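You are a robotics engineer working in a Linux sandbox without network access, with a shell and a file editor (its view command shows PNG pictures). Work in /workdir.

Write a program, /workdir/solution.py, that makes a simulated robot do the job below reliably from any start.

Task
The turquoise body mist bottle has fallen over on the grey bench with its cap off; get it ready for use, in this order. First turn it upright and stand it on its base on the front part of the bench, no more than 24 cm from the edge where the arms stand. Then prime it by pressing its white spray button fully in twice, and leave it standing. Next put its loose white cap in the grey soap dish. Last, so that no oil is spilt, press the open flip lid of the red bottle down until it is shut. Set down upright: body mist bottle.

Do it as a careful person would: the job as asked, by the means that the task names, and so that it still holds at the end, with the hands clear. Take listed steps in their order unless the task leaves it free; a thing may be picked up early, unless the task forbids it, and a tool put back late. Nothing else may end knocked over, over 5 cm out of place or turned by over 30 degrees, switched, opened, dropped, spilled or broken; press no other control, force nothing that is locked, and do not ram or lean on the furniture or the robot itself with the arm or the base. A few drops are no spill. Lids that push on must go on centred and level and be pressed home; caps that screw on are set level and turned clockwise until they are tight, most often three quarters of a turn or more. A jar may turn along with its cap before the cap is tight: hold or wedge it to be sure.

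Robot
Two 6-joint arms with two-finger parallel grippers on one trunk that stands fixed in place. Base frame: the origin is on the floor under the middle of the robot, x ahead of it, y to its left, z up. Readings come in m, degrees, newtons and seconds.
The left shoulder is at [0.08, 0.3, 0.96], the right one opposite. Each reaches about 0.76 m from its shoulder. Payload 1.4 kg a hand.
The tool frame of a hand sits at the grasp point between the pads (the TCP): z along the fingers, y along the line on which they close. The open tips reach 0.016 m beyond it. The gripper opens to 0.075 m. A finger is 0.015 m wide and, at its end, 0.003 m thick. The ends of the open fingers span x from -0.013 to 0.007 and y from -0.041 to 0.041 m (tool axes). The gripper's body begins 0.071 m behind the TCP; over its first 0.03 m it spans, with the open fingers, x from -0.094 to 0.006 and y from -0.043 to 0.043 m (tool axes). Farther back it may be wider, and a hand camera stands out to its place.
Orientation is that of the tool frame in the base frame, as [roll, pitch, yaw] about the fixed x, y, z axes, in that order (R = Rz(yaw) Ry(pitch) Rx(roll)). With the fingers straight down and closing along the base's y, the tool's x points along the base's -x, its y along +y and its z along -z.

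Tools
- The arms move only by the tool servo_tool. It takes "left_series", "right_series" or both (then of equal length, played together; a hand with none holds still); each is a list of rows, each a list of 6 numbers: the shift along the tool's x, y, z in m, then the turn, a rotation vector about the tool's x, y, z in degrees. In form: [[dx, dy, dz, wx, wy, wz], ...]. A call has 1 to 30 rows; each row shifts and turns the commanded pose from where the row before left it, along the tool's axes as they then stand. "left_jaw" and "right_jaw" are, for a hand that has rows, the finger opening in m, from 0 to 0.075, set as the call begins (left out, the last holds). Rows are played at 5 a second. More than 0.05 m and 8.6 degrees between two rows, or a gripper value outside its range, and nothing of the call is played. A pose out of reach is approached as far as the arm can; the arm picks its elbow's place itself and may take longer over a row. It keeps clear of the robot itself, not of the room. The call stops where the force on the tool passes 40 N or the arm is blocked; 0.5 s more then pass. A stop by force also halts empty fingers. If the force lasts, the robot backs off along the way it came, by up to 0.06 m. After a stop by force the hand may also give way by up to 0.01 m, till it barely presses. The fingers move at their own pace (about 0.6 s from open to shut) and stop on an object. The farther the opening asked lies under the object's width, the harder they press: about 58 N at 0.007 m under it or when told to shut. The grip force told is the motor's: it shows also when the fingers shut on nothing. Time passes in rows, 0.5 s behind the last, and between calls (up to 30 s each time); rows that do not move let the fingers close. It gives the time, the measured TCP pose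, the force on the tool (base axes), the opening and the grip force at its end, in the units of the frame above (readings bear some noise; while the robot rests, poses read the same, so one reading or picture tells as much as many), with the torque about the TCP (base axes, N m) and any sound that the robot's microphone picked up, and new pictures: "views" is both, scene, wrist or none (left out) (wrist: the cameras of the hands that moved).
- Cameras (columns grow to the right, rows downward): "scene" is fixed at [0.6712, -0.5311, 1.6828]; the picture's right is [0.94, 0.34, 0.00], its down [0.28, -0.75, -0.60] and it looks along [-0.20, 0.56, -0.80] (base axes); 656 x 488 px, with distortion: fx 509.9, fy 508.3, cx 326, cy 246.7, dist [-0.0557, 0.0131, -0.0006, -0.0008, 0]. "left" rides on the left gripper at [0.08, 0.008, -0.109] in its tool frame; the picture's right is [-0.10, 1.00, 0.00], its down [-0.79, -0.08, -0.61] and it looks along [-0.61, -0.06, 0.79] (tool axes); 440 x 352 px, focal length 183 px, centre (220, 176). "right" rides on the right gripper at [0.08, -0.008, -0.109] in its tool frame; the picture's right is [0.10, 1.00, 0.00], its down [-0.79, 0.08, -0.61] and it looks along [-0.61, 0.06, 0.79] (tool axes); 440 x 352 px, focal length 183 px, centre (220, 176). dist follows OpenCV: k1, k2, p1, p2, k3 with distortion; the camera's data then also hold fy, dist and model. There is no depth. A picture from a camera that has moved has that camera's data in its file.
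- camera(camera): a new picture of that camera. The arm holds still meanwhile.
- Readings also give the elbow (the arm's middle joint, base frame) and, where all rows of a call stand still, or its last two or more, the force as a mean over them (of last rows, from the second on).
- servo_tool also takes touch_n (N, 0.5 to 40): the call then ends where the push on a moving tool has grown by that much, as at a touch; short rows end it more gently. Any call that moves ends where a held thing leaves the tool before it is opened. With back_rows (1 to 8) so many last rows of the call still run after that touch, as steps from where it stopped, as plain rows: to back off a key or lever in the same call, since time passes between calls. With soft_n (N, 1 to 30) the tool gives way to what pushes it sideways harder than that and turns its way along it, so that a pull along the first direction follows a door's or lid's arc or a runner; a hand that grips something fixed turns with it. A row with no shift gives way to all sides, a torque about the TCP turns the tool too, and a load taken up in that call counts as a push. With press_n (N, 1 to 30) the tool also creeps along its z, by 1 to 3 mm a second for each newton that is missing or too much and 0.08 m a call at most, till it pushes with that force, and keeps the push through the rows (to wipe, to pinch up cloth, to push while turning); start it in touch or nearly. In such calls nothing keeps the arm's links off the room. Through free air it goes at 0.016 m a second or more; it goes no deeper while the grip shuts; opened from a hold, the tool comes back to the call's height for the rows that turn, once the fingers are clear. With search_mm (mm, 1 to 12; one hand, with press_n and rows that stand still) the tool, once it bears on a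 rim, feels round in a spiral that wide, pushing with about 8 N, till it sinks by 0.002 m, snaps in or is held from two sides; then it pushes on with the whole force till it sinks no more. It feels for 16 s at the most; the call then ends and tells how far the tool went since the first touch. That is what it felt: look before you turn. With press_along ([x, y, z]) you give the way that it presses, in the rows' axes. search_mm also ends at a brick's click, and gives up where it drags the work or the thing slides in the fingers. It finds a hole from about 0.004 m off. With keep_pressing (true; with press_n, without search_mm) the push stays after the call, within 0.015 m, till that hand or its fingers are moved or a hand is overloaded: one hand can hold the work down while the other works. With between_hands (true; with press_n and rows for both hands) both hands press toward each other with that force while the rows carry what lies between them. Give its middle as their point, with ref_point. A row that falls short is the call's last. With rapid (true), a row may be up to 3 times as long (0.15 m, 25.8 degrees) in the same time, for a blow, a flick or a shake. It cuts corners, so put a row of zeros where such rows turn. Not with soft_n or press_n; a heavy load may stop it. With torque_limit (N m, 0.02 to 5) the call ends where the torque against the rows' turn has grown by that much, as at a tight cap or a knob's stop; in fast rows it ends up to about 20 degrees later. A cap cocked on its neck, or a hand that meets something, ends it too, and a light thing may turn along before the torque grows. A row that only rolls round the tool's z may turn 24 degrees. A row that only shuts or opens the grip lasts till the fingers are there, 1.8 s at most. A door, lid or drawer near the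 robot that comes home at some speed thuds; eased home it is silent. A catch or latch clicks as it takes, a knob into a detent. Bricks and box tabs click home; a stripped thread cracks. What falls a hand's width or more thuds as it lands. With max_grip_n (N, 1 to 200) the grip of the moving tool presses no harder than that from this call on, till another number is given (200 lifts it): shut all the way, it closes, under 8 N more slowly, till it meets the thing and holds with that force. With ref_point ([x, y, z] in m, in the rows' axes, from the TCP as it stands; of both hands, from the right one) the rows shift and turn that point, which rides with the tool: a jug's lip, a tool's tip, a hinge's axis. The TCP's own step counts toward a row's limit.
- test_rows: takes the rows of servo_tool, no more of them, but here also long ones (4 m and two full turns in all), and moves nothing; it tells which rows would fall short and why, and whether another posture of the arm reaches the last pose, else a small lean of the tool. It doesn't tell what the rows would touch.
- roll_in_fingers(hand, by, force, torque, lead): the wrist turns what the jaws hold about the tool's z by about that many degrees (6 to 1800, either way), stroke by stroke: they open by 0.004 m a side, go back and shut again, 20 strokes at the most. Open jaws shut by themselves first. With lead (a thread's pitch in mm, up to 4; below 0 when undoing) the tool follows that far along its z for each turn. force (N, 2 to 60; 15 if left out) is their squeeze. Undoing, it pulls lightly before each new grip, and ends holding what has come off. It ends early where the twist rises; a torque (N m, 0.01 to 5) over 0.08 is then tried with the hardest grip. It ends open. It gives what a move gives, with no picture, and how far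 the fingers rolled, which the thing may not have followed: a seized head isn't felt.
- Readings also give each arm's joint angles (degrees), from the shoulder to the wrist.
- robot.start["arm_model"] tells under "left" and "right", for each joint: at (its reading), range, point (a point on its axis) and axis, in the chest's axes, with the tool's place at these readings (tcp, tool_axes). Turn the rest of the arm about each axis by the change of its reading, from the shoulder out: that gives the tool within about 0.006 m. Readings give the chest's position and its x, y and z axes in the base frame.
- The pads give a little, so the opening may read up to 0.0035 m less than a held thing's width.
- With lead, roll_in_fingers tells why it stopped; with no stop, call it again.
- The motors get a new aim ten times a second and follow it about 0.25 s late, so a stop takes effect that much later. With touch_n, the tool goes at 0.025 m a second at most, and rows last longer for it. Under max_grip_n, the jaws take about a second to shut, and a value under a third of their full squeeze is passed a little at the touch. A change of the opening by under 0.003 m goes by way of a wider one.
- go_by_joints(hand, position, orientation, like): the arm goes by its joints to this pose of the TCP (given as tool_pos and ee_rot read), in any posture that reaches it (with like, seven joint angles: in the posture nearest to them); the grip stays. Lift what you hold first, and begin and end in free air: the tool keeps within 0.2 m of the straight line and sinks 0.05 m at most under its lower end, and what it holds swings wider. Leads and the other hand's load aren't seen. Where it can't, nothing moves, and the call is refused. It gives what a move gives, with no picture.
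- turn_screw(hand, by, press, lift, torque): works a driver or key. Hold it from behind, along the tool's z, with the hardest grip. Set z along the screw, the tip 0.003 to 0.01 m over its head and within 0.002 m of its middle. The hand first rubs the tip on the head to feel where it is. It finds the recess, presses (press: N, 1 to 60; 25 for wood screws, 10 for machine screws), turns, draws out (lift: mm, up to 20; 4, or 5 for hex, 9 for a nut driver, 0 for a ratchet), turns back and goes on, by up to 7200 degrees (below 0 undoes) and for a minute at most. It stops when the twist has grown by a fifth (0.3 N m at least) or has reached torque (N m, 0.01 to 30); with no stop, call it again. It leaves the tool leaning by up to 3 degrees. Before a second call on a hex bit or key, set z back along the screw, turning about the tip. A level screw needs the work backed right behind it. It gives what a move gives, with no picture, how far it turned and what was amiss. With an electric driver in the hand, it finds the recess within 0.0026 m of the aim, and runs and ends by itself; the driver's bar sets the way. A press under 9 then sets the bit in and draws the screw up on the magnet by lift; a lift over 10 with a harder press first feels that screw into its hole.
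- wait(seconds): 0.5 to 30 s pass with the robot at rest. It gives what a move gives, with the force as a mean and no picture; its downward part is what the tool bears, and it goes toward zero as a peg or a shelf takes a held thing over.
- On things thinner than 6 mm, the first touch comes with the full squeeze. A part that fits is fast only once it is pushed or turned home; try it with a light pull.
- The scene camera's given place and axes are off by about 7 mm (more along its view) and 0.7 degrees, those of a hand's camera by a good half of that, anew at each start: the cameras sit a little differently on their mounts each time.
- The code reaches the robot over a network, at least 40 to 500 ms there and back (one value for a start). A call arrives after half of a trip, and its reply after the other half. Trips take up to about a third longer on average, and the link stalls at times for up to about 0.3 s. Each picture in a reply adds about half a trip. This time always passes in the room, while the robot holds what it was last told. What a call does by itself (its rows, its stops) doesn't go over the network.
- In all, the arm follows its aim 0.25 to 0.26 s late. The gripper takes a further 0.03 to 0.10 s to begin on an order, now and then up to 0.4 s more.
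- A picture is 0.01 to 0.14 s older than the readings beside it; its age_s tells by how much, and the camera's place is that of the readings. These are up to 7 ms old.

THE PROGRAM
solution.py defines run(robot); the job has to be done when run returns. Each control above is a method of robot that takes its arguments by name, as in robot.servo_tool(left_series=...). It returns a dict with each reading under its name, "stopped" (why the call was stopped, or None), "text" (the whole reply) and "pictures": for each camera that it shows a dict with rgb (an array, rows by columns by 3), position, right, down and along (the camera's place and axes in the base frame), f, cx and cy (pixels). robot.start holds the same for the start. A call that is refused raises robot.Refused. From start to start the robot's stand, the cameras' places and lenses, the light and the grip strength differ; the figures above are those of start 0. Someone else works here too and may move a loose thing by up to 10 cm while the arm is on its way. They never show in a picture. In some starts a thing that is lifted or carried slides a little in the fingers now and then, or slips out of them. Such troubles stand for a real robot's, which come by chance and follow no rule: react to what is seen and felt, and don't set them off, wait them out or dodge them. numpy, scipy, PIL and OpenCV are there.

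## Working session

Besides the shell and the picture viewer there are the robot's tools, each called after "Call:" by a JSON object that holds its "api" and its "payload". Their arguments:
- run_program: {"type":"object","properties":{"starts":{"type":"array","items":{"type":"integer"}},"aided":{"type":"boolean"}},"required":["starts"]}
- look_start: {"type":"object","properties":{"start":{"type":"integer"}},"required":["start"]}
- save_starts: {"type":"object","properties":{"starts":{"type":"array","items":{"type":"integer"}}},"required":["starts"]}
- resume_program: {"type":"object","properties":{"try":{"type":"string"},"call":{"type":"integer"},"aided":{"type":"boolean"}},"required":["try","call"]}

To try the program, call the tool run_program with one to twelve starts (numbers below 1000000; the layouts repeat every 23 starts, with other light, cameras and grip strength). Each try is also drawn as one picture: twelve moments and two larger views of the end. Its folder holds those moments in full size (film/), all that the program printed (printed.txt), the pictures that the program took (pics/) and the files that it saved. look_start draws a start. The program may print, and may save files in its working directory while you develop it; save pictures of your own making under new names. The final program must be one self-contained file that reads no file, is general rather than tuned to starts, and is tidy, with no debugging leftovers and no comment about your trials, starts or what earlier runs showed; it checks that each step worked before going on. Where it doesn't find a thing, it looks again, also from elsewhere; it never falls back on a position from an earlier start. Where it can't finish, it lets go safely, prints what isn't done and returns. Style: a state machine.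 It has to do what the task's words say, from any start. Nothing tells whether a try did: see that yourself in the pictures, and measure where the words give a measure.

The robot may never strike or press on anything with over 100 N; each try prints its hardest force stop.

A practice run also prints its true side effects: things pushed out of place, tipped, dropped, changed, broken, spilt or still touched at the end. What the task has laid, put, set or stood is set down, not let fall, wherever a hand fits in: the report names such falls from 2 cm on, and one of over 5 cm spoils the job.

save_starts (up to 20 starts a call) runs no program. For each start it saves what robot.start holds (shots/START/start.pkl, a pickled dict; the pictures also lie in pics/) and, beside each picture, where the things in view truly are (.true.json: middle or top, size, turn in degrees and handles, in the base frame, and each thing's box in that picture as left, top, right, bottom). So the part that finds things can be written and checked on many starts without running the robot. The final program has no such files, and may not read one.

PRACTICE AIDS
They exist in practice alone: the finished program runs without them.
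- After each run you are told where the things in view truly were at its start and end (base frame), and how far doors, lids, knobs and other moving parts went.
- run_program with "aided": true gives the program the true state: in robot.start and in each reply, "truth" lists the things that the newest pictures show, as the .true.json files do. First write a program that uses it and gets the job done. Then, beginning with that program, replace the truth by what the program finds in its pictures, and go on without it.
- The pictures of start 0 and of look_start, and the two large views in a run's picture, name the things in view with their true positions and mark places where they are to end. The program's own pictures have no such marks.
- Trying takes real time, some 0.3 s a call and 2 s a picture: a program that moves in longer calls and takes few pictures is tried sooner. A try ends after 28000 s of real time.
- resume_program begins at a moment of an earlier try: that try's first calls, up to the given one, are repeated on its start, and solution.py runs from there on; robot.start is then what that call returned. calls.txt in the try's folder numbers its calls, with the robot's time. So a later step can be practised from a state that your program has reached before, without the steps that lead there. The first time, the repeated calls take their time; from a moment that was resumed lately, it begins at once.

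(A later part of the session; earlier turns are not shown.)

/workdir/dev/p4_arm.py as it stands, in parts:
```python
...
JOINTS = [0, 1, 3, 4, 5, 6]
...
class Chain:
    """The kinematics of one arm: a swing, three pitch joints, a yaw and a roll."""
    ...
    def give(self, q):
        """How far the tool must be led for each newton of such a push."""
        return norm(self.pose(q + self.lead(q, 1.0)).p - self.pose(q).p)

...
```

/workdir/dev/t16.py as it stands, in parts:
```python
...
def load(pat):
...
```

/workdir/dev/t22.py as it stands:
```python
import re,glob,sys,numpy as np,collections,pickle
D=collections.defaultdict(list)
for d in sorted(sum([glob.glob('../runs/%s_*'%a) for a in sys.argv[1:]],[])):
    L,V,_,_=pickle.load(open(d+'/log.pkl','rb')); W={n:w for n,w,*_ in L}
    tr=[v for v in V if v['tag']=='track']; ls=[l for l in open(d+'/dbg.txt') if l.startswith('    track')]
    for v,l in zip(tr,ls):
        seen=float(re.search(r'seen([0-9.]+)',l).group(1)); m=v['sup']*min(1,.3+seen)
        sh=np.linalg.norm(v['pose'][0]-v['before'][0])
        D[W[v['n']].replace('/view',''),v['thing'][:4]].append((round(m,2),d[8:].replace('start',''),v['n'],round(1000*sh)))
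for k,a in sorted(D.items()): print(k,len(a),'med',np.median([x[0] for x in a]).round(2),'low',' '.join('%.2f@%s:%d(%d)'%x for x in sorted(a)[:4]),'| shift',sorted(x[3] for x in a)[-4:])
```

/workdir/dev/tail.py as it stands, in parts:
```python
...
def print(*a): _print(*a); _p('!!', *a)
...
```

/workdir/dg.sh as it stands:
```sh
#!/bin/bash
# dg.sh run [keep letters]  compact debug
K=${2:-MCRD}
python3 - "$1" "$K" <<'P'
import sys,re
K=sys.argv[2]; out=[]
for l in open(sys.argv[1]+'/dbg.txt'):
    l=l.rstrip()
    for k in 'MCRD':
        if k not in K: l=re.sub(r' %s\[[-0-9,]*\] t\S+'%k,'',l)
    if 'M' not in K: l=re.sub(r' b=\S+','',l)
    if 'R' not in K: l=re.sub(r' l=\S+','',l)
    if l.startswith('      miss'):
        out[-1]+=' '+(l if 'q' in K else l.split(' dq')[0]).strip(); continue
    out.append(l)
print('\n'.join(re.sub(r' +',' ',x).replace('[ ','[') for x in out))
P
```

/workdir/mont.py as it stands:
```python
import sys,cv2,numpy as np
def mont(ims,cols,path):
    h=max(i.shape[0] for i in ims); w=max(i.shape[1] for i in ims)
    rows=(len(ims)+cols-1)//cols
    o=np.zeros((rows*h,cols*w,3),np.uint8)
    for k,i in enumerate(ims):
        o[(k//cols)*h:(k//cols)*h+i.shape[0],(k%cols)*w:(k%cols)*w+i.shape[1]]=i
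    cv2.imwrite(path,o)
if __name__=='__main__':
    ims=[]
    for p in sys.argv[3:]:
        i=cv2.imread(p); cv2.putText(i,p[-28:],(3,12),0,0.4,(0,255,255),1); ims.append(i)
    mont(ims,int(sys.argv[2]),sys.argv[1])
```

```bash
cd /workdir; cat dev/p2_view.py dev/p3_things.py
```

```text
# ---------------------------------------------------------------- pictures

class View:
    """A picture with its camera and the bench's level; hidden lists solids that stand in its way."""

    def __init__(self, picture, frame=None, hidden=(), level=BENCH_Z):
        rgb = np.asarray(picture["rgb"], np.float32)
        self.rgb = cv2.GaussianBlur(rgb, (0, 0), 0.7)
        self.height, self.width = rgb.shape[:2]
        self.frame, self.level = frame or camera_frame(picture), level
        self.focal = np.array([picture["f"], picture.get("fy", picture["f"])], float)
        self.centre = np.array([picture["cx"], picture["cy"]], float) - 0.5
        self.dist = np.array(picture.get("dist", np.zeros(5)), float)
        self.free = np.zeros((self.height, self.width), np.uint8)
        self.free[3:-3, 3:-3] = 1
        for corners in hidden:
            hull = cv2.convexHull(self.project(corners).round().astype(np.int32))
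            cv2.fillConvexPoly(self.free, hull, 0)
            cv2.polylines(self.free, [hull], True, 0, 5)
        self.balance()

    def balance(self):
        """Take the colour cast out, so that the bench looks grey."""
        pixels = self.project(grid(0.7 + span(0.16, 0.02), span(0.5, 0.02), [self.level]))
        samples = self.colours(pixels)[self.sees(pixels)] + 1
        if len(samples) >= 30:
            cast = np.median(samples / samples.mean(1, keepdims=True), 0)
            self.rgb = self.rgb / np.clip(cast, 0.85, 1.15).astype(np.float32)

    def without(self, balls):
        """The same picture with these balls masked."""
        other = copy(self)
        other.free = self.free.copy()
        depths = self.frame.local(balls[:, :3])[:, 2]
        for pixel, depth, radius in zip(self.project(balls[:, :3]), depths, balls[:, 3]):
            if depth > radius:
                cv2.circle(other.free, tuple(map(int, pixel)), int(self.focal[0] * radius / depth), 0, -1)
        return other

    def project(self, points):
        local = self.frame.local(points)
        xy = np.clip(local[..., :2] / np.maximum(local[..., 2:], 1e-3), -3.0, 3.0)
        x, y = xy[..., 0], xy[..., 1]
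        k1, k2, p1, p2, k3 = self.dist
        r2 = x * x + y * y
        gain = 1 + r2 * (k1 + r2 * (k2 + r2 * k3))
        bent = np.stack([x * gain + 2 * p1 * x * y + p2 * (r2 + 2 * x * x),
                         y * gain + 2 * p2 * x * y + p1 * (r2 + 2 * y * y)], -1)
        return bent * self.focal + self.centre

    def on_level(self, pixels, z):
        """Where the rays through these pixels meet the level z."""
        (fx, fy), (cx, cy) = self.focal, self.centre
        matrix = np.array([[fx, 0, cx], [0, fy, cy], [0, 0, 1]])
        xy = cv2.undistortPoints(np.reshape(pixels, (-1, 1, 2)).astype(float), matrix, self.dist)
        rays = np.c_[xy.reshape(-1, 2), np.ones(len(xy))] @ self.frame.R.T
        return self.frame.p + rays * (z - self.frame.p[2]) / np.minimum(rays[:, 2:], -1e-3)

    def colours(self, pixels):
        """Colours at an array of pixel positions."""
        flat = np.reshape(pixels, (-1, 2)).astype(np.float32)
        rows = np.resize(flat, (len(flat) // 4096 + 1, min(len(flat), 4096), 2))
        found = cv2.remap(self.rgb, rows, None, cv2.INTER_LINEAR, borderMode=cv2.BORDER_REPLICATE)
        return found.reshape(-1, 3)[:len(flat)].reshape(np.shape(pixels)[:-1] + (3,))

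    def sees(self, pixels):
        column = np.clip(np.round(pixels[..., 0]), 0, self.width - 1).astype(int)
        row = np.clip(np.round(pixels[..., 1]), 0, self.height - 1).astype(int)
        return self.free[row, column] > 0

    def blobs(self, test, least):
        """Pixel lists of the patches whose colour passes the test, the largest first."""
        mask = (test(self.rgb) & (self.free > 0)).astype(np.uint8)
        mask = cv2.morphologyEx(mask, cv2.MORPH_CLOSE, np.ones((3, 3), np.uint8))
        count, labels, stats, _ = cv2.connectedComponentsWithStats(mask)
        order = sorted(range(1, count), key=lambda k: -stats[k, cv2.CC_STAT_AREA])
        return [np.argwhere(labels == k)[:, ::-1] for k in order
                if stats[k, cv2.CC_STAT_AREA] >= least]


def camera_frame(picture):
    R = np.array([picture["right"], picture["down"], picture["along"]], float).T
    return Pose(np.array(picture["position"], float), Rotation.from_matrix(R).as_matrix())


def channels(rgb):
    return np.moveaxis(rgb, -1, 0)


def is_teal(rgb):
    r, g, b = channels(rgb)
    return (np.minimum(g, b) > 1.3 * r + 8) & (b < 1.5 * g) & (g < 1.35 * b)


def is_red(rgb):
    r, g, b = channels(rgb)
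    return r > 2.0 * np.maximum(g, b) + 10


def is_pink(rgb):
    r, g, b = channels(rgb)
    return (r > 1.07 * g) & (r < 1.5 * g) & (b > 0.9 * g) & stands_out(rgb)


def is_clutter(rgb):
    """Strong yellows and greens, which none of the job's things has."""
    r, g, b = channels(rgb)
    return ((g > 1.7 * b + 15) & (g > 0.55 * r)) | (g > 1.3 * np.maximum(r, b) + 8)


def is_pale(rgb):
    r, g, b = channels(rgb)
    return (np.abs(r - g) < 0.15 * g) & (b > 0.9 * g) & (b < 1.4 * g)


def is_white(rgb):
    r, g, b = channels(rgb)
    near_clutter = cv2.dilate(is_clutter(rgb).astype(np.uint8), np.ones((25, 25), np.uint8)) > 0
    return ((np.abs(r - g) < 0.08 * g) & (b > 0.97 * g) & (b < 1.3 * g) & stands_out(rgb)
            & ~near_clutter)


def stands_out(rgb):
    """Where a picture is brighter than the surroundings."""
    level = np.clip(rgb.mean(-1), 0, 255).astype(np.uint8)
    return level > 1.2 * cv2.medianBlur(level, 61)


def edge_strength(kind, inner, outer):
    """How clearly the step from the inner to the outer colour is an edge of this kind."""
    r, g, b = channels(inner - outer)
    if kind == "teal":
        return np.maximum((g + b) / 2 - r, 0) / 8
    if kind == "red":
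        return np.maximum(r - g, 0) / 12
    if kind == "pink":
        return np.maximum(r - g, 0) / 5
    level = (inner + outer).mean(-1) / 2 + 20
    if kind == "dark":
        return np.maximum(-(r + g + b) / 3, 0) / (0.1 * level)
    if kind == "light":
        return np.maximum(b, 0) / (0.08 * level)
    return np.sqrt((r * r + g * g + b * b) / 3) / (0.08 * level)


# ---------------------------------------------------------------- outlines

Outline = namedtuple("Outline", "points normals kinds")


class Loft:
    """A convex solid along z, given by rings of (height, half width[, half depth]).

    kind names the edge that its outline makes. ends tells how each end looks: "same" as the
    wall, "other" (a change of colour), "hidden" (no edge there), or a kind of edge of its own.
    """

    def __init__(self, rings, kind, ends=("same", "same"), power=2.0, pose=ORIGIN, step=0.004):
        rings = np.array([(ring[0], ring[1], ring[-1]) for ring in rings])
        z = np.linspace(rings[0, 0], rings[-1, 0], max(2, round(np.ptp(rings[:, 0]) / step) + 1))
        width, depth = (np.interp(z, rings[:, 0], rings[:, k]) for k in (1, 2))
        angle = np.linspace(0, 2 * np.pi, 48, endpoint=False)
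        c, s = np.cos(angle), np.sin(angle)
        radius = (np.abs(c) ** power + np.abs(s) ** power) ** (-1 / power)
        mesh = np.stack([np.outer(width, c * radius), np.outer(depth, s * radius),
                         np.outer(z, np.ones(48))], -1)
        self.mesh = pose.at(mesh)
        self.round = unit(np.roll(self.mesh, -1, 1) - np.roll(self.mesh, 1, 1))
        self.along = unit(np.gradient(self.mesh, axis=0))
        self.normal = unit(np.cross(self.round, self.along))
        self.axis, self.kind, self.ends = pose.R[:, 2], kind, ends
        self.corners = self.mesh.reshape(-1, 3)
        self.middle = self.corners.mean(0)

    def hides(self, other, eye):
        """Whether the other part's edges are lost where this part lies behind or before them."""
        if "pink" in (self.kind, other.kind):
            return False
        return other.kind == "red" or norm(self.middle - eye) < norm(other.middle - eye)

    def edges(self, eye):
        """Groups of (points, tangents, outward directions, kind) on the outline from the eye."""
        facing = np.sum(self.normal * (eye - self.mesh), -1)
        ring, k = np.nonzero((facing > 0) != (np.roll(facing, -1, 1) > 0))
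        after = (k + 1) % facing.shape[1]
        share = (facing[ring, k] / (facing[ring, k] - facing[ring, after]))[:, None]
        points, normals = (a[ring, k] * (1 - share) + a[ring, after] * share
                           for a in (self.mesh, self.normal))
        groups = [(points, np.cross(normals, eye - points), normals, self.kind)]
        for end, sign, look in zip((0, -1), (-1, 1), self.ends):
            if look == "hidden":
                continue
            points, tangents, front = self.mesh[end], self.round[end], facing[end] > 0
            radial = unit(points - points.mean(0))
            lengthwise = sign * self.along[end]
            open_to_eye = sign * self.axis @ (eye - points.mean(0)) > 0
            if not open_to_eye or look == "other":
                groups.append((points[front], tangents[front], lengthwise[front], self.kind))
            elif look == "same":
                groups.append((points[~front], tangents[~front], radial[~front], self.kind))
            else:
                groups.append((points, tangents, radial, look))
        return groups


def covered(hull_pixels, pixels, margin=1.0):
    """Which pixels lie inside the hull of the others by more than the margin."""
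    hull = cv2.convexHull(hull_pixels.astype(np.float32))[:, 0]
    inward = unit(np.roll(hull, -1, 0) - hull)[:, ::-1] * [-1, 1]
    return (pixels @ inward.T - np.sum(hull * inward, 1)).min(1) > margin


def picture_normals(view, points, tangents, outward):
    pixels = view.project(points)
    along = unit(view.project(points + 1e-4 * unit(tangents)) - pixels)
    normals = along[:, ::-1] * [1, -1]
    out = view.project(points + 1e-4 * outward) - pixels
    return normals * np.where(np.sum(normals * out, 1) < 0, -1, 1)[:, None]


def outline(view, parts, pose):
    """The visible outline of a thing: its points in its own frame and their picture normals."""
    eye = pose.local(view.frame.p)
    points, normals, kinds = [], [], []
    for part in parts:
        groups = part.edges(eye)
        own, tangents, outward = (np.concatenate([g[k] for g in groups]) for k in range(3))
        keep = np.ones(len(own), bool)
        for other in parts:
            if other is not part and other.hides(part, eye):
                keep &= ~covered(view.project(pose.at(other.corners)), view.project(pose.at(own)))
        points.append(own[keep])
        normals.append(picture_normals(view, pose.at(own), tangents @ pose.R.T,
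                                       outward @ pose.R.T)[keep])
        kinds.append(np.concatenate([np.full(len(g[0]), g[3], "U5") for g in groups])[keep])
    return Outline(*map(np.concatenate, (points, normals, kinds)))


def response(view, line, pixels, width=1.0):
    """Edge strengths at pixels shaped (any, outline points, 2); zero where nothing is seen."""
    inner = view.colours(pixels - width * line.normals)
    outer = view.colours(pixels + width * line.normals)
    strength = np.zeros(pixels.shape[:-1])
    for kind in set(line.kinds):
        own = line.kinds == kind
        strength[:, own] = edge_strength(kind, inner[:, own], outer[:, own])
    return strength * view.sees(pixels)


def clarity(strength):
    return strength ** 2 / (1 + strength ** 2)


def best_shifts(view, parts, pose, shifts, count=1, width=2.0, apart=0.01):
    """Of the shifted poses, those whose outline lies best on edges, with their scores.

    Edges of a thing's own colour tell more than others, and must be the stronger for it.
    """
    line = outline(view, parts, pose)
    line = Outline(*(a[::max(1, len(line.points) // 70)] for a in line))
    if not len(line.points):
        return []
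    coloured, scores = np.isin(line.kinds, ("teal", "red")), []
    weights = np.where(coloured, 3.0, 1.0)
    for some in np.array_split(shifts, len(shifts) // 2000 + 1):
        pixels = view.project(pose.at(line.points) + some[:, None])
        clear = clarity(response(view, line, pixels, width) / np.where(coloured, 3.0, width))
        scores.append(clear @ weights / ((0.3 + 0.7 * view.sees(pixels)) @ weights))
    scores, found = np.concatenate(scores), []
    for _ in range(count):
        k = int(np.argmax(scores))
        found.append((scores[k], pose.shifted(shifts[k])))
        scores[np.linalg.norm(shifts - shifts[k], axis=1) < apart] = 0
    return found


def match_edges(view, line, pixels, reach):
    """For each outline point the offset along its normal to the best edge, and that edge's weight."""
    offsets = span(reach, 0.5)
    strength = response(view, line, pixels + offsets[:, None, None] * line.normals)
    before, here, after = strength[:-2], strength[1:-1], strength[2:]
    peaks = np.where((here >= before) & (here > after), here, 0)
    k = np.argmax(np.sqrt(peaks) * np.exp(-(offsets[1:-1, None] / reach) ** 2), 0)
    before, here, after, peak = (a[k, np.arange(len(k))] for a in (before, here, after, peaks))
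    fraction = 0.5 * (after - before) / np.maximum(2 * here - before - after, 1e-6)
    return offsets[1:-1][k] + 0.5 * np.clip(fraction, -1, 1), clarity(peak)


Fit = namedtuple("Fit", "pose support seen")


def fit(view, parts, pose, leeway, pivot=(0, 0, 0), frame=np.eye(3), reaches=(6, 5, 4, 3, 2.5, 2.5)):
    """Refine a pose on the picture's edges.

    leeway is how far it may be expected to shift along, and turn about, the frame's axes; it
    turns about the pivot. support is the share of its visible outline that lies on edges, and
    seen is the share of its outline that is visible.
    """
    scale = np.r_[leeway[:3], np.radians(leeway[3:])]
    centre = pose.at(pivot)

    def moved(x):
        turn = rot(frame @ (scale * x)[3:])
        return Pose(centre + frame @ (scale * x)[:3] + turn @ (pose.p - centre), turn @ pose.R)

    x = np.zeros(6)
    for reach in reaches:
        line = outline(view, parts, moved(x))
        if len(line.points) < 8:
            return Fit(pose, 0.0, 0.0)
        pixels = view.project(moved(x).at(line.points))
        offsets, weights = match_edges(view, line, pixels, reach)
        slopes = np.stack([np.sum((view.project(moved(x + 0.01 * e).at(line.points)) - pixels)
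                                  * line.normals, 1) / 0.01 for e in np.eye(6)], 1)
        step = np.zeros(6)
        for _ in range(5):
            misses = offsets - slopes @ step
            weighted = slopes.T * weights / (1 + (4 * misses / reach) ** 2) ** 2
            step = np.linalg.solve(weighted @ slopes + np.eye(6), weighted @ offsets - x)
        x = x + step
    seen = view.sees(pixels)
    agree = weights * np.exp(-0.5 * (offsets - slopes @ step) ** 2)
    return Fit(moved(x), float(agree[seen].sum() / max(seen.sum(), 1)), float(seen.mean()))


# ---------------------------------------------------------------- the things

MIST_RADIUS, MIST_HEIGHT = 0.0225, 0.181
CAP_RADIUS, CAP_HEIGHT = 0.0162, 0.049
SOAP_TOP = 0.016
HINGE = np.array([0.0, 0.016, 0.164])
LID_THICKNESS = 0.0116

MIST_NECK = [Loft([(0.140, 0.0122), (0.1607, 0.0122)], "any", ("hidden", "same"), step=0.002),
             Loft([(0.169, 0.008), (MIST_HEIGHT, 0.008)], "any", step=0.002)]
MIST_PARTS = [Loft([(0.0072, 0.0222), (0.132, MIST_RADIUS)], "teal", ("other", "other")),
              *MIST_NECK]
# Seen along its length, as it is in the hand, the label shows no colour.
MIST_HELD = [Loft([(0.001, MIST_RADIUS), (0.135, MIST_RADIUS)], "any", step=0.008), *MIST_NECK]
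CAP_RINGS = [(0.0, CAP_RADIUS), (CAP_HEIGHT, CAP_RADIUS)]
CAP_INSIDE = grid(span(0.006, 0.006), span(0.006, 0.006), np.linspace(0.008, 0.04, 5))
SOAP = Loft([(0.012, 0.031, 0.0173), (0.0135, 0.031, 0.0173)], "pink", power=2.55,
            pose=Pose(np.zeros(3), axes(6)))
DISH_RINGS = [(0.002, 0.0493, 0.0331), (0.024, 0.0625, 0.0446)]
DISH_PARTS = [Loft(DISH_RINGS, "any", ("hidden", "any"), 5.0), SOAP]
# From near by, the rim shows as a light band with two edges.
DISH_NEAR = [Loft(DISH_RINGS, "any", ("hidden", "light"), 5.0), SOAP,
             Loft([(0.023, 0.0602, 0.0423), (0.024, 0.0602, 0.0423)], "dark", ("hidden", "dark"), 5.0)]
OIL_RINGS = [(0.001, 0.0234, 0.0137), (0.04, 0.0272, 0.0172), (0.09, 0.0289, 0.0179),
             (0.12, 0.0301, 0.0179), (0.138, 0.0284, 0.0173), (0.153, 0.0239, 0.0143),
             (0.163, 0.0234, 0.0125)]
OIL_BODY = Loft(OIL_RINGS, "red", power=3.1)


def oil_parts(opening):
    """The red bottle with its lid open by this angle."""
    if not opening:
        return [Loft(OIL_RINGS + [(HINGE[2] + LID_THICKNESS, 0.0229, 0.0145)], "red", power=3.0)]
    lid = Pose(HINGE, rot([-np.radians(opening), 0, 0])) @ ORIGIN.shifted([0, -HINGE[1], 0])
    rings = [(0.0, 0.0229, 0.015), (LID_THICKNESS, 0.0229, 0.015)]
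    return [OIL_BODY, Loft(rings, "red", power=2.6, pose=lid)]


# A way to rest: the parts seen, the thing's height over the bench and its tilt, the azimuths
# worth trying, and the point of the thing on which the patch of its colour is centred.
Stance = namedtuple("Stance", "parts lift tilt azimuths marker")
# radius and height bound the thing and balls fill it; slack is how far its patch of colour may
# lie from its marker; a sighting needs the merit sure if it may be anywhere, and likely if it is
# near an earlier one; turns are rotation vectors by which it may differ from that one.
Thing = namedtuple("Thing", "name colour stances radius height balls slack sure likely turns")
Sighting = namedtuple("Sighting", "thing stance pose support seen")

MIST = Thing(
    "body mist bottle", is_teal,
    [Stance(MIST_PARTS, 0.0, 0, [0], (0, 0, 0.07)),
     Stance(MIST_PARTS, MIST_RADIUS, 90, range(0, 360, 12), (0, 0, 0.07))],
    MIST_RADIUS, MIST_HEIGHT,
    np.r_[grid([0], [0], np.linspace(0.02, 0.12, 6), [0.024]),
          [(0, 0, 0.15, 0.014), (0, 0, 0.172, 0.01)]],
    0.04, 0.62, 0.57, grid(span(4, 4), span(4, 4), [0]))
CAP = Thing(
    "cap", is_white,
    [Stance([Loft(CAP_RINGS, "any", ("same", "light"), step=0.003)], 0.0, 0, [0], (0, 0, 0.045)),
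     Stance([Loft(CAP_RINGS, "light", ("other", "same"), step=0.003)], CAP_RADIUS, 90, range(0, 360, 20),
            (0, 0, 0.025))],
    CAP_RADIUS, CAP_HEIGHT, grid([0], [0], (0.015, 0.034), [0.018]), 0.018, 0.55, 0.45, [(0, 0, 0)])
DISH = Thing(
    "soap dish", is_pink, [Stance(DISH_PARTS, 0.0, 0, range(0, 180, 12), (0, 0, 0.014))],
    0.07, 0.024, grid(span(0.051, 0.017), span(0.034, 0.017), [0.012], [0.013]),
    0.025, 0.46, 0.38, grid([0], [0], span(5, 5)))
OIL = Thing(
    "red bottle", is_red,
    [Stance(oil_parts(opening), 0.0, 0, range(0, 360 if opening else 180, 20), (0, 0, 0.095))
     for opening in (0, 30, 60)],
    0.032, 0.2, grid((-0.012, 0.012), [0], np.linspace(0.02, 0.18, 8), [0.021]),
    0.04, 0.5, 0.4, grid([0], [0], (0, 180)))


def placed(balls, pose):
    return np.c_[pose.at(balls[:, :3]), balls[:, 3]]


def in_work_area(p):
    """Whether a place is ahead of the robot and about within the reach of a shoulder."""
    return p[0] > 0.4 and abs(p[1]) < 0.65 and np.hypot(p[0] - 0.08, abs(p[1]) - 0.3) < 0.8


def middle_of(sighting):
    return sighting.pose.at([0, 0, sighting.thing.height / 2])


def apart(one, other):
    return norm(middle_of(one) - middle_of(other))


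def refine(view, thing, stance, pose, loose):
    """Fit a thing near a pose. With loose its height and tilt may be off too, as a hand sees it."""
    level, lean = (0.012, 3.0) if loose else (0.003, 0.7)
    symmetric = len(stance.azimuths) == 1
    leeway = (0.015, 0.015, level, lean, lean, 0.1 if symmetric else 10.0)
    pose, support, seen = fit(view, stance.parts, pose, leeway, pivot=(0, 0, thing.height / 2))
    if thing is CAP:
        pixels = view.project(pose.at(CAP_INSIDE))
        support *= np.mean(is_pale(view.colours(pixels)) | ~view.sees(pixels))
        support *= 0.88 if stance.tilt else 1.0     # any light streak resembles a lying cap
    return Sighting(thing, stance, pose, support, seen)


def merit(sighting):
    """The support of a sighting, less where much of the thing is out of sight."""
    return sighting.support * min(1.0, 0.3 + sighting.seen)


def rivals(guesses):
    """The best few guesses (score, stance, pose), with the best that point quite another way."""
    guesses = sorted(guesses, key=lambda guess: -guess[0])
    chosen, rest = guesses[:3], guesses[3:]
    for least in (60, 120):
        chosen += [guess for guess in rest
                   if least < angle_between(guess[2].R[:, 2], chosen[0][2].R[:, 2]) <= least + 60][:1]
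    return chosen


def search(view, thing, loose=False):
    """Sightings of a thing at the patches of its colour, the best first."""
    sightings = []
    for blob in view.blobs(thing.colour, 20)[:30]:
        guesses = []
        for stance in thing.stances:
            for azimuth in stance.azimuths:
                pose = Pose(np.zeros(3), axes(azimuth, stance.tilt))
                marker = pose.at(stance.marker)
                spot = view.on_level(blob.mean(0), view.level + stance.lift + marker[2])[0]
                scale = view.focal[0] / norm(spot - view.frame.p)
                share = len(blob) / (2 * thing.radius * thing.height * scale ** 2)
                near_enough = scale * min(thing.radius, 0.0185) > 6.5
                if in_work_area(spot) and near_enough and 0.08 < share < 2.0:
                    steps = span(thing.slack, max(0.003, 2.0 / scale))
                    guesses += [(score, stance, moved) for score, moved in best_shifts(
                        view, stance.parts, pose.shifted(spot - marker), grid(steps, steps, [0]))]
        for _, stance, pose in rivals(guesses):
            sighting = refine(view, thing, stance, pose, loose)
            corners = np.concatenate([part.corners for part in stance.parts])
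            explained = covered(view.project(sighting.pose.at(corners)), blob, -2.0).mean()
            sightings.append(sighting._replace(support=sighting.support * (0.5 + 0.5 * explained)))
    return sorted(sightings, key=merit, reverse=True)


def find_edge(view):
    """The x of the bench's front edge: the last long straight edge before its bare top."""
    xs, ys = np.arange(0.34, 0.7, 0.002), span(0.55, 0.01)
    scores = np.zeros(len(xs))
    for slant in span(0.06, 0.005):
        points = grid(xs, ys, [BENCH_Z]).reshape(len(xs), len(ys), 3)
        points[..., 0] += slant * points[..., 1]
        inner, outer = (view.project(points + [x, 0, 0]) for x in (0.004, -0.004))
        clear = clarity(edge_strength("any", view.colours(inner), view.colours(outer)))
        seen = view.sees(inner)
        scores = np.maximum(scores, (clear * seen).sum(1) / np.maximum(seen.sum(1), len(ys) / 3))
    peaks = np.nonzero((scores >= np.roll(scores, 1)) & (scores >= np.roll(scores, -1))
                       & (scores > 0.8 * scores.max()) & (scores > 0.45))[0]
    return float(xs[peaks[-1]]) if len(peaks) else None


def is_upright(sighting):
    return sighting.stance.tilt == 0


def levelled(sighting, height=None):
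    """The sighting's pose with the tilt that its stance gives it, turned about this height or its middle."""
    R, tilt = sighting.pose.R, sighting.stance.tilt
    want = axes(azimuth_of(R[:, 2]), tilt)[:, 2]
    pivot = (height or sighting.thing.height / 2) * UP
    R = turn_between(R[:, 2], want) @ R
    return Pose(sighting.pose.at(pivot) - R @ pivot, R)


def track(view, sighting, reach):
    """A new sighting from a hand's camera, within reach of an earlier one and rather near than far.

    The hand may be turned by some degrees from how it is read, which shows on a long thing.
    """
    thing, pose, middle = sighting.thing, levelled(sighting), middle_of(sighting)
    sight = turn_between(UP, unit(middle - view.frame.p))
    steps = span(reach, 2.5 * norm(middle - view.frame.p) / view.focal[0])
    shifts = grid(steps, steps, span(0.75 * reach, 0.007)) @ sight.T
    stances = [stance for stance in thing.stances if stance.tilt == sighting.stance.tilt]

    def nearness(point):
        return 1 - 0.08 * (norm(point - middle) / reach) ** 2

    guesses = []
    for stance, turn in product(stances, rot(np.radians(thing.turns) @ pose.R.T)):
        turned = Pose(middle + turn @ (pose.p - middle), turn @ pose.R)
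        found = best_shifts(view, stance.parts, turned, shifts, 3 + 40 // len(thing.turns), 2.4)
        guesses += [(score * nearness(middle + moved.p - turned.p), stance, moved) for score, moved in found]
    guesses.sort(key=lambda guess: -guess[0])
    starts = [guess[1:] for guess in guesses[:12]] + [(sighting.stance, sighting.pose)]
    return max((refine(view, thing, *start, True) for start in starts),
               key=lambda seen: merit(seen) * nearness(middle_of(seen)))


def track_held(view, sighting, tool):
    """A new sighting of a thing that may have slid or swung between the pads."""
    parts, guesses = MIST_HELD if sighting.thing is MIST else sighting.stance.parts, []
    shifts = grid(span(0.03, 0.002), [0], span(0.03, 0.002)) @ tool.R.T
    for turn in np.radians(span(24, 6)):
        swing = rot(turn * tool.R[:, 1])
        swung = Pose(tool.p + swing @ (sighting.pose.p - tool.p), swing @ sighting.pose.R)
        guesses += best_shifts(view, parts, swung, shifts)
    guesses.sort(key=lambda guess: -guess[0])
    fits = [fit(view, parts, pose, (0.006, 0.001, 0.006, 1.0, 5.0, 1.0), pose.local(tool.p), tool.R)
            for pose in [sighting.pose] + [pose for _, pose in guesses[:3]]]
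    best = max(fits[1:], key=lambda found: found.support)
    return Sighting(*sighting[:2], *(best if best.support > fits[0].support + 0.08 else fits[0]))


def soap_top(view, dish):
    """The middle of the soap's top, which may have slid in the dish, with the dish's axes."""
    starts = best_shifts(view, DISH_NEAR, dish.pose, grid(*[span(0.008, 0.002)] * 3), 5, 1.5, 0.003)
    fits = [fit(view, DISH_NEAR, pose, (0.01,) * 3 + (3.0, 3.0, 8.0), reaches=(4, 3, 2.5, 2, 2))
            for _, pose in [(0.0, dish.pose)] + starts]
    pose = max(fits, key=lambda found: found.support).pose
    starts = best_shifts(view, [SOAP], pose, grid(span(0.02, 0.002), span(0.02, 0.002), [0]) @ pose.R.T)
    soap = fit(view, [SOAP], starts[0][1] if starts else pose, (0.004, 0.004, 0.0001, 0.01, 0.01, 10.0),
               frame=pose.R)
    return Pose((soap.pose if soap.support > 0.4 else pose).at(SOAP_TOP * UP), pose.R)


def is_in_dish(cap, dish):
    """Whether the cap is within the dish's rim, where one on the bench cannot be."""
    x, y, _ = dish.pose.local(middle_of(cap))
    return bool(abs(x) < 0.066 and abs(y) < 0.049)


def lid_opening(view, pose):
    """By how many degrees the red bottle's lid is open, and the bottle's pose that goes with it."""
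    fits = {opening: fit(view, oil_parts(opening), pose, (0.004,) * 3 + (1.5, 1.5, 4.0), HINGE)
            for opening in range(0, 91, 10)}
    opening = max(fits, key=lambda opening: fits[opening].support)
    return opening, fits[opening].pose


def hinge_seen(view, pose):
    """Where the red bottle's hinge is, should the bottle have leant over from this pose."""
    leans = [pose @ Pose(np.zeros(3), rot([lean, 0, 0])) for lean in np.radians(span(6, 1.5))]
    fits = [fit(view, [OIL_BODY], lean, (0.001,) * 3 + (1.0, 0.5, 1.0), frame=pose.R, reaches=(4, 3, 2.5))
            for lean in leans]
    return max(fits, key=lambda found: found.support).pose.at(HINGE)
```

```bash
cd /workdir; ./dg.sh runs/031_start19 M | grep -n -A40 'prime' | head -90; ls runs/031_start19; cat runs/031_start19/printed.txt
```

```text
38: 32 t76 prime/approach/travel l n16 [538. 302.1 1103.7] g0.0 | M[597,332,931] t0 b=-0.0 miss [1.2 1.3 0.1]
39- track body mist bottle st0 sup0.70 seen0.86 p[613. 328. 867.] tilt5.4 az-0 err[8.3 -1.9 16.4]
40: 34 t79 prime/close_in/glide l n7 [542.8 330.8 1109.3] g0.0 | M[597,332,931] t0 b=-0.0 miss [-2.5 -0.4 -3.2]
41: 35 t81 prime/close_in/glide l n8 [567.4 331.7 1097.2] g0.0 | M[597,332,931] t0 b=-0.0 miss [1.1 0.8 1.7]
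42- track body mist bottle st0 sup0.66 seen0.80 p[611. 331. 865.] tilt4.4 az-0 err[8.4 0. 14.3]
43: 37 t84 prime/close_in/glide l n8 [590.8 335. 1079. ] g0.0 | M[597,332,931] t0 b=-0.0 miss [1.2 0.6 2.3]
44- track body mist bottle st0 sup0.64 seen0.80 p[610. 331. 862.] tilt3.6 az0 err[8.3 0.5 11.9]
45: 39 t87 prime/touch_button/glide l n8 [592.3 332.5 1065.1] g0.0 | M[597,332,931] t0 b=-0.0 miss [-1.2 0.4 -0.9]
46: 40 t90 prime/touch_button/settle l n12 [593.2 332. 1064.8] g0.0 | M[597,332,931] t0 b=-0.0 miss [-0.3 -0.1 -1.2]
47: 41 t92 prime/touch_button/glide l n8 [593.7 330.1 1059.5] g0.0 | M[597,332,931] t0 b=-0.0 miss [0.2 -2. 0.5]
48: 42 t94 prime/press_button/push l n4 [588.3 331.5 1057.5] g0.0 | M[594,332,932] t2 b=-0.0
49: 43 t95 prime/press_button/push l n4 [589.6 330.3 1052. ] g0.0 click | M[595,332,931] t1 b=0.003
50: 44 t98 prime/press_button/push l n11 [591.5 330.7 1048.7] g0.0 | M[596,332,931] t0 b=0.0045
51: 45 t100 prime/press_button l n4 [594.3 330.4 1060.6] g0.0 | M[596,332,931] t0 b=-0.0
52: 46 t102 prime/draw_back l n8 [595.3 329.6 1078.2] g0.0 | M[596,332,931] t0 b=-0.0 miss [1. -0.8 1.6]
53- track body mist bottle st0 sup0.64 seen0.79 p[610. 331. 862.] tilt3.4 az0 err[9.4 0.3 11.8]
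54: 48 t105 prime/touch_button/glide l n8 [593. 333.5 1066.6] g0.0 | M[596,332,931] t0 b=-0.0 miss [-0.7 0.1 0.7]
55: 49 t107 prime/touch_button/glide l n8 [593.4 334. 1059.3] g0.0 | M[596,332,931] t0 b=-0.0 miss [-0.2 -0.3 0.4]
56: 50 t109 prime/press_button/push l n4 [592. 333.7 1056.5] g0.0 | M[596,332,931] t0 b=0.0006
57: 51 t110 prime/press_button/push l n4 [585.2 333.4 1052.5] g0.0 click | M[592,332,932] t3 b=0.0027
58: 52 t113 prime/press_button/push l n11 [592.2 333.8 1048.7] g0.0 | M[596,333,931] t0 b=0.0045
59: 53 t114 prime/press_button l n4 [593.9 334.4 1059.2] g0.0 | M[596,332,931] t0 b=-0.0
60: 54 t117 prime/draw_back l n8 [593.8 333.4 1076.8] g0.0 | M[596,332,931] t0 b=-0.0 miss [-0.2 0.3 1.6]
61: 55 t119 prime/draw_back l n10 [565.4 331.6 1116.9] g0.0 | M[596,332,931] t0 b=-0.0 miss [-1.4 0.4 0.5]
62- 56 t124 review/park/travel l n22 [341.9 329.7 929.6] g0.0 | M[596,332,931] t0 b=-0.0 miss [1.9 -0.3 -0.4]
63- search body mist bottle st0 sup0.79 seen1.00 p[585. 304. 849.] tilt0.4 az-0 err[-10.8 -28.6 -1.2]
64- search red bottle st2 sup0.74 seen1.00 p[710. -35. 850.] tilt0.4 az0 err[-10.5 -24.3 -0.6]
65- search soap dish st0 sup0.76 seen1.00 p[709. -224. 850.] tilt0.1 az180 err[-11.4 -24.4 0.1]
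66- search cap st0 sup0.75 seen1.00 p[609. -134. 850.] tilt0.1 az0 err[-10.6 -24.1 0.7]
67- 58 t132 pick_cap/take/approach/travel r n28 [531.4 -114.4 930.5] g64.0 | M[596,332,931] t0 b=-0.0 miss [-1.7 0.8 2.3]
68- track cap st0 sup0.74 seen1.00 p[623. -111. 855.] tilt4.5 az0 err[0.7 0.1 5.8]
69- 60 t136 pick_cap/take/close_in/glide r n7 [550.3 -95.2 926.9] g64.0 | M[596,332,931] t0 b=-0.0 miss [-0.5 -0.4 -1.9]
70- 61 t138 pick_cap/take/close_in/glide r n10 [584.3 -104.7 907.9] g64.0 | M[596,332,931] t0 b=-0.0 miss [-1.8 -0.9 -0.7]
71- track cap st0 sup0.74 seen1.00 p[624. -108. 854.] tilt0.6 az-0 err[4.3 1.5 4.1]
72- 63 t141 pick_cap/take/close_in/glide r n10 [624.6 -110.7 886.2] g64.0 | M[596,332,931] t0 b=-0.0 miss [-0.1 -0.7 -0.4]
73- 64 t145 pick_cap/take/grip r n6 [626.9 -110.6 886.7] g31.5 | M[596,332,931] t0 b=-0.0
74- 65 t148 pick_cap/take/glide r n8 [627.8 -111.1 907.8] g31.5 | M[596,332,931] t0 b=-0.0 miss [0.9 -0.5 -3.9]
75- 66 t151 place_cap/carry r n15 [724. -201.5 939.6] g31.5 | M[596,332,931] t0 b=-0.0 miss [0.4 -0.7 2.5]
76- track soap dish st0 sup0.53 seen0.96 p[725. -196. 851.] tilt1.1 az178 err[5.3 3.9 1.2]
77- held cap st0 sup0.62 seen0.58 p[718. -199. 907.] tilt0.5 az-0 err[1.7 4. 3.1]
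78- slid [3.4 -0.5 -5. ] swung 0.2
79- 68 t156 place_cap/lower_onto/glide r n9 [726.7 -195.8 914.2] g31.5 | M[596,332,931] t0 b=-0.0 miss [0.5 -0.1 2.3]
80- 69 t159 place_cap/lower_onto/settle r n13 [725.2 -195.7 908.8] g31.5 | M[596,332,931] t0 b=-0.0 miss [-1. -0.4 -3.1]
81- 70 t162 place_cap/lower_onto/settle r n13 [725.3 -195.4 911. ] g31.5 | M[596,332,931] t0 b=-0.0 miss [-0.9 -0.1 -0.9]
82- 71 t164 place_cap/lower_onto/lower/glide r n5 [725.5 -194.8 907.6] g31.5 | M[596,332,931] t0 b=-0.0 miss [0.2 0.6 0.1]
83- 72 t166 place_cap/lower_onto/lower/glide r n5 [725.1 -194.9 904.2] g31.5 | M[596,332,931] t0 b=-0.0 miss [-0.2 0.5 0.2]
84- 73 t167 place_cap/lower_onto/lower/glide r n5 [725.6 -194.9 904. ] g31.5 | M[596,332,931] t0 b=-0.0 miss [0.2 1. 3.5]
85- 74 t169 place_cap/lower_onto/lower/glide r n5 [726.6 -195.5 901.2] g31.5 | M[596,332,931] t0 b=-0.0 miss [1.2 0.3 4.2]
86- 75 t171 place_cap/lower_onto/lower/glide r n5 [728.9 -194.8 901.2] g31.5 | M[596,332,931] t0 b=-0.0 miss [3.5 1. 7.7]
87- 76 t172 place_cap/relax r n2 [728.8 -195.6 902.7] g31.5 | M[596,332,931] t0 b=-0.0
88- 77 t174 place_cap/let_go/grip r n6 [730.5 -195.5 904.1] g64.5 | M[596,332,931] t0 b=-0.0
89- 78 t177 place_cap/let_go/draw_back r n13 [680. -184.3 941.4] g64.5 | M[596,332,931] t0 b=-0.0 miss [1.6 0.5 -1.2]
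90- 79 t183 review/park/travel r n29 [338.1 -330.2 930.8] g64.5 | M[596,332,931] t0 b=-0.0 miss [-2. -0.9 0.8]
91- search body mist bottle st0 sup0.78 seen1.00 p[585. 304. 849.] tilt0.3 az-0 err[-10.8 -28.8 -1.1]
92- search red bottle st2 sup0.74 seen1.00 p[710. -35. 850.] tilt0.3 az0 err[-10.5 -24.3 -0.5]
93- search soap dish st0 sup0.58 seen1.00 p[710. -225. 850.] tilt0.2 az1 err[-10.3 -25.1 -0.4]
94- search cap st0 sup0.77 seen1.00 p[718. -211. 850.] tilt0.4 az0 err[-1.7 -13.8 -15.3]
95- 81 t192 shut_lid/approach/travel l n30 [634.9 92.3 1018.3] g6.1 | M[596,332,931] t0 b=-0.0
96- 82 t195 shut_lid/approach/travel l n11 [654.1 1.9 1069.9] g6.1 | M[596,332,931] t0 b=-0.0 miss [-0.6 -1.7 -4.7]
97- track red bottle st2 sup0.73 seen0.64 p[721. -21. 875.] tilt4.3 az1 err[-3.1 -6.5 24.7]
98- 84 t199 shut_lid/close_in/glide l n8 [661.9 26.3 1095.6] g6.1 | M[596,332,931] t0 b=-0.0 miss [0.3 -0.7 -2.6]
99- 85 t201 shut_lid/close_in/glide l n8 [684.1 12.5 1096.6] g6.1 | M[596,332,931] t0 b=-0.0 miss [-0.4 0.1 0.7]
100- track red bottle st2 sup0.65 seen0.55 p[720. -20. 874.] tilt3.3 az2 err[-2.4 -6.5 23.2]
101- 87 t204 shut_lid/close_in/glide l n9 [711.5 -0.1 1094. ] g6.1 | M[596,332,931] t0 b=-0.0 miss [-0.4 -0.1 1.7]
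calls.txt
dbg.txt
film
film.png
log.pkl
pics
printed.txt
solution.py
The job is done.
```

```bash
cd /workdir; python3 dev/t22.py 031 | head -50; ./dg.sh runs/031_start16 R | grep -A40 shut_lid | head -60
```

```text
 88 t208 shut_lid/approach/travel l n30 [567.4 193.6 1007.7] g6.0 | R[720,-10,932] t0 l=60.0
 89 t212 shut_lid/approach/travel l n15 [674.1 34.2 1072.3] g6.0 | R[720,-10,932] t0 l=60.0 miss [-0.8 0.3 -2.4]
 track red bottle st2 sup0.57 seen0.45 p[728. -6. 812.] tilt4.0 az2 err[13.6 3.2 -39. ]
 91 t215 shut_lid/close_in/glide l n8 [691.9 22.7 1034.3] g6.0 | R[720,-10,932] t0 l=60.0 miss [-0.8 -0.7 -1.2]
 92 t218 shut_lid/close_in/glide l n8 [717.2 11.3 1032.7] g6.0 | R[720,-10,932] t0 l=60.0 miss [0. -0.9 -0.4]
 track red bottle st2 sup0.68 seen0.56 p[723. -0. 818.] tilt5.9 az1 err[11.2 7. -33.1]
 94 t220 shut_lid/close_in/glide l n5 [720.6 15.2 1036.9] g6.0 | R[720,-10,932] t0 l=60.0 miss [0.8 0. -2. ]
 95 t222 shut_lid/close_in/glide l n10 [743.8 0.9 1041. ] g6.0 | R[720,-10,932] t0 l=60.0 miss [0.7 -0.8 4.7]
 track red bottle st2 sup0.35 seen0.50 p[735. 0. 809.] tilt3.2 az-1 err[17.6 7. -41.4]
 search red bottle st1 sup0.63 seen1.00 p[734. -4. 827.] tilt0.6 az-0 err[12.8 6.8 -23.6]
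!! shut_lid: the red bottle is not where it was seen
 98 t226 recover/draw_back l n11 [707.2 22. 1055.2] g6.0 | R[720,-10,932] t0 l=60.0 miss [-2.1 0.4 -13.7]
 99 t232 review/park/travel l n30 [387.3 298.9 977.8] g6.0 | R[720,-10,932] t0 l=60.0
100 t237 review/park/travel l n19 [340. 330.7 930.5] g6.0 | R[720,-10,932] t0 l=60.0 miss [0.1 0.2 0.5]
 search body mist bottle st0 sup0.67 seen1.00 p[602. 254. 850.] tilt0.8 az-0 err[10.1 9.1 0.1]
 search red bottle st2 sup0.69 seen1.00 p[732. -0. 850.] tilt0.6 az1 err[11.4 9.6 -0.4]
 search cap st1 sup0.37 seen1.00 p[418. -29. 866.] tilt90.1 az-113 err[-314.6 146.6 -23.9]
102 t245 shut_lid/approach/travel l n30 [559.8 200.2 1008.9] g6.0 | R[720,-10,932] t0 l=60.0
103 t249 shut_lid/approach/travel l n16 [674.1 33.5 1073.9] g6.0 | R[720,-10,932] t0 l=60.0 miss [-0.6 -0.1 -0.9]
 track red bottle st2 sup0.57 seen0.43 p[730. -6. 812.] tilt3.7 az3 err[15.3 3. -39. ]
105 t252 shut_lid/close_in/glide l n8 [693.1 23.8 1036.1] g6.0 | R[720,-10,932] t0 l=60.0 miss [-0.6 0.3 0.6]
106 t254 shut_lid/close_in/glide l n8 [718.4 12.5 1035.3] g6.0 | R[720,-10,932] t0 l=60.0 miss [0.2 0.3 2.1]
 track red bottle st2 sup0.66 seen0.54 p[724. -1. 818.] tilt5.6 az1 err[11.7 6.4 -33.2]
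108 t258 shut_lid/close_in/glide l n11 [745.1 4.1 1040.3] g6.0 | R[720,-10,932] t0 l=60.0 miss [0.9 0.1 4.1]
 track red bottle st2 sup0.46 seen0.51 p[724. -1. 813.] tilt8.1 az2 err[14.7 5.1 -38.8]
 opening 60 corner [747.8 1.4 1006.1]
 hinge [743.4 8.2 975.3]
110 t260 shut_lid/fold_lid/glide l n8 [747.7 3.3 1024.1] g6.0 | R[720,-10,932] t0 l=56.7 miss [-0.3 -0. -0.9]
111 t263 shut_lid/fold_lid/glide l n9 [747.8 3.6 1022.7] g6.0 | R[721,-8,932] t1 l=49.9 miss [-0.2 0.6 7.6]
112 t264 shut_lid/fold_lid/trace l n6 [747. -4. 1011.6] g6.0 | R[720,-8,932] t1 l=13.6 miss [0.1 0.6 2.1]
 hinge [743.2 12.9 975.3]
114 t266 shut_lid/fold_lid/trace l n6 [746.9 -11.6 1011.4] g6.0 | R[720,-10,932] t0 l=10.3 miss [-0. 0.1 4.1]
 hinge [743.5 8.1 975.5]
116 t268 shut_lid/fold_lid/trace l n6 [746.4 -15.9 1005.7] g6.0 click | R[720,-10,932] t0 l=-0.0 miss [-0.2 0.2 2.7]
117 t270 shut_lid/press_lid/push l n4 [746.3 -16.4 1005. ] g6.0 | R[720,-10,932] t0 l=-0.0
118 t271 shut_lid/press_lid/push l n5 [747.2 -16.6 1005.7] g6.0 | R[720,-10,932] t0 l=-0.0
119 t274 shut_lid/draw_back l n9 [747.3 -14.6 1023.5] g6.0 | R[720,-10,932] t0 l=-0.0 miss [-0.6 -0.3 -6.4]
120 t277 shut_lid/draw_back l n13 [709.1 3.9 1015.1] g6.0 | R[720,-10,932] t0 l=-0.0 miss [-2.3 1. -11.2]
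 opening 0 corner [745.3 -22.5 989.3]
122 t284 review/park/travel l n30 [393.1 318.8 970.3] g6.0 | R[720,-10,932] t0 l=-0.0
123 t286 review/park/travel l n11 [340.6 332.2 931. ] g6.0 | R[720,-10,932] t0 l=-0.0 miss [0.7 1.5 1. ]
 search body mist bottle st0 sup0.68 seen1.00 p[601. 254. 850.] tilt0.9 az-0 err[10.1 9. 0.1]
 search red bottle st0 sup0.72 seen1.00 p[732. -0. 850.] tilt0.6 az1 err[11.7 9.3 -0.6]
 search cap st1 sup0.37 seen1.00 p[723. -164. 866.] tilt90.0 az-85 err[2.4 9.7 -23.6]
!! The job is done.
cpu 29.478428194
```

```bash
cd /workdir; cat > dev/t30.py <<'E'
import sys,glob,pickle,numpy as np
sys.path.insert(0,'/workdir/dev')
from dv import *
np.set_printoptions(precision=2,suppress=True,linewidth=200)
for run in sys.argv[1:]:
  for d in sorted(glob.glob('/workdir/runs/%s_*'%run)):
    L,V,st,P=pickle.load(open(d+'/log.pkl','rb'))
    for n,where,name,k,r,T in L:
        if 'press_button/push' in where:
            side='left' if 'left_series' in k else 'right'
            if len(k[side+'_series'])>8:
                ch=Chain(st,side); q=np.radians(r[side+'_joint angles'])[JOINTS]
                B=T['body mist spray button']
                print(d[14:],n,side[0],'give %.1f'%(1000*ch.give(q)),'b %.1f'%(1000*B['now']),'F',r[side+'_contact_force'],'q',np.degrees(q),'M',np.array(T['body mist bottle']['centre'])*1000,'t',r['t'])
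print(B)
E
python3 dev/t30.py 031; cat dev/dv.py | head -30
```

```text
031_start16 42 l give 6.1 b 5.0 F [2.0, -0.4, 14.8] q [ 6.  47.5 29.5 69.2 90.4  0.2] M [595. 243. 932.] t 94.3
031_start16 53 l give 6.5 b 5.0 F [1.8, 0.4, 14.1] q [ 5.8 40.6 43.4 60.2 90.5  0.3] M [594. 244. 931.] t 117.3
031_start19 44 l give 6.9 b 4.5 F [-5.0, -0.4, 8.4] q [-3.2 36.8 45.9 57.8 90.3  0.1] M [596. 332. 931.] t 98.3
031_start19 52 l give 6.8 b 4.5 F [-5.5, 0.1, 7.1] q [-3.5 38.3 43.1 59.8 90.3 -0.2] M [596. 333. 931.] t 113.0
031_start51 41 l give 5.0 b 5.0 F [-3.7, -0.2, 12.8] q [-2.4 30.9 53.9 65.4 90.8  0. ] M [539. 324. 931.] t 91.6
031_start51 49 l give 5.1 b 5.0 F [0.4, -1.2, 15.6] q [-2.5 30.  55.5 64.1 90.7 -0.1] M [539. 324. 931.] t 105.8
031_start52 58 l give 5.0 b 5.0 F [-0.1, 0.2, 14.3] q [-3.  31.1 53.7 65.3 90.5  0. ] M [542. 328. 931.] t 148.1
031_start52 67 l give 5.1 b 5.0 F [3.2, -1.3, 16.8] q [-3.2 30.7 54.5 64.3 90.3  0.1] M [542. 328. 931.] t 165.8
031_start53 43 l give 6.6 b 5.0 F [0.4, 0.2, 11.2] q [-3.6 36.4 47.4 58.4 90.   0.1] M [593. 333. 931.] t 99.4
031_start53 51 l give 6.6 b 4.9 F [-3.7, -0.4, 8.5] q [-3.2 36.8 46.7 58.7 90.4  0.2] M [593. 333. 931.] t 113.8
031_start55 40 l give 5.1 b 5.0 F [-0.8, 0.3, 13.7] q [ 4.5 31.3 52.9 65.3 90.6 -0.2] M [543. 267. 931.] t 100.2
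031_start55 48 l give 5.1 b 5.0 F [-3.0, -0.2, 12.0] q [ 4.1 31.4 52.8 65.2 90.3 -0.4] M [543. 267. 931.] t 115.4
031_start56 42 l give 6.3 b 5.0 F [-1.9, 0.1, 11.6] q [ 4.1 39.3 42.9 62.3 90.4  0.2] M [592. 265. 931.] t 94.8
031_start56 50 l give 6.3 b 5.0 F [-2.2, 0.1, 9.7] q [ 3.6 37.9 45.6 60.5 90.1 -0.1] M [592. 265. 931.] t 109.0
031_start57 41 l give 4.7 b 5.0 F [-1.6, -0.6, 15.2] q [-2.8 35.3 47.5 69.7 89.9  0.3] M [544. 324. 931.] t 96.2
031_start57 49 l give 4.7 b 5.0 F [-2.9, 0.6, 13.6] q [-2.3 35.  47.8 69.9 90.4  0.4] M [544. 323. 931.] t 110.8
031_start58 40 l give 4.9 b 5.0 F [-1.5, -0.1, 13.3] q [ 3.  30.9 54.3 65.6 90.   0. ] M [539. 274. 931.] t 94.3
031_start58 49 l give 5.0 b 5.0 F [-2.1, -0.7, 14.2] q [ 3.3 31.  54.1 65.5 90.3  0.1] M [539. 274. 931.] t 111.0
031_start60 42 l give 5.2 b 5.0 F [-0.5, -0.4, 12.9] q [ 3.1 30.8 53.7 64.4 89.5 -0.3] M [544. 271. 931.] t 94.3
031_start60 50 l give 5.4 b 5.0 F [1.8, 1.1, 15.6] q [ 3.4 30.3 54.7 62.7 89.7 -0.3] M [545. 271. 931.] t 108.4
031_start62 49 l give 6.2 b 5.0 F [-3.1, -0.5, 11.9] q [-4.1 44.2 36.2 65.1 89.7 -0.1] M [597. 337. 931.] t 121.2
031_start62 58 l give 6.5 b 5.0 F [-0.6, -0.4, 11.8] q [-4.1 41.8 41.3 61.1 89.4 -0.1] M [596. 337. 931.] t 138.1
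031_start63 43 l give 4.9 b 5.0 F [-2.4, 0.4, 14.3] q [ 3.9 31.2 53.8 65.8 90.2 -0.1] M [540. 270. 931.] t 96.3
031_start63 51 l give 5.0 b 5.0 F [-1.5, 1.1, 12.9] q [ 4.1 30.5 55.2 64.8 90.5 -0.1] M [540. 270. 931.] t 109.9
{'name': 'body mist spray button', 'centre': [0.54, 0.27, 1.019], 'handles': [[0.54, 0.27, 1.026]], 'moves': 'slides', 'axis': [0.0, 0.0, -1.0], 'now': 0.005, 'shut_open': [0.0, 0.005]}
import pickle,json,glob,sys,os
sys.path.append('/workdir')
from mont import mont
for f in sorted(glob.glob('/workdir/dev/p[0-9]_*.py')): exec(compile(open(f).read(),f,'exec'))
np.set_printoptions(precision=4,suppress=True,linewidth=170)
def shot(s):
    T={}
    for c in ['scene','left','right']:
        for t in json.load(open(f'/workdir/shots/{s}/pics/000_{c}.true.json'))['things']: T.setdefault(t['name'],t)
    return pickle.load(open(f'/workdir/shots/{s}/start.pkl','rb')),T
def draw(view,items,size=300,margin=12,gamma=.7):
    L=[(outline(view,parts,pose),pose) for parts,pose in items]
    px=np.concatenate([view.project(p.at(l.points)) for l,p in L]); ok=view.sees(px)
    q=px[ok] if ok.any() else px
    c=(q.min(0)+q.max(0))/2; h=np.ptp(q,axis=0).max()/2+margin; k=size/2/h
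    M=np.array([[k,0,size/2-k*c[0]],[0,k,size/2-k*c[1]]])
    im=cv2.warpAffine((255*np.clip(view.rgb[...,::-1]/255,0,1)**gamma).astype(np.uint8),M,(size,size),flags=cv2.INTER_CUBIC)
    for u,o in zip(px,ok): cv2.circle(im,tuple(int(a) for a in np.round((u-c)*k+size/2)),1,(0,255,0) if o else (255,0,255),-1)
    return im
def true_pose(T,n):
    t=T[n]; c=np.array(t['centre'])
    if n=='body mist bottle':
        R=axes(180,90) if t['tilt']>45 else np.eye(3); return Pose(c-R[:,2]*.081,R)
    return Pose(np.r_[c[:2],t['foot_top_z'][0]],axes(t['yaw']))
```

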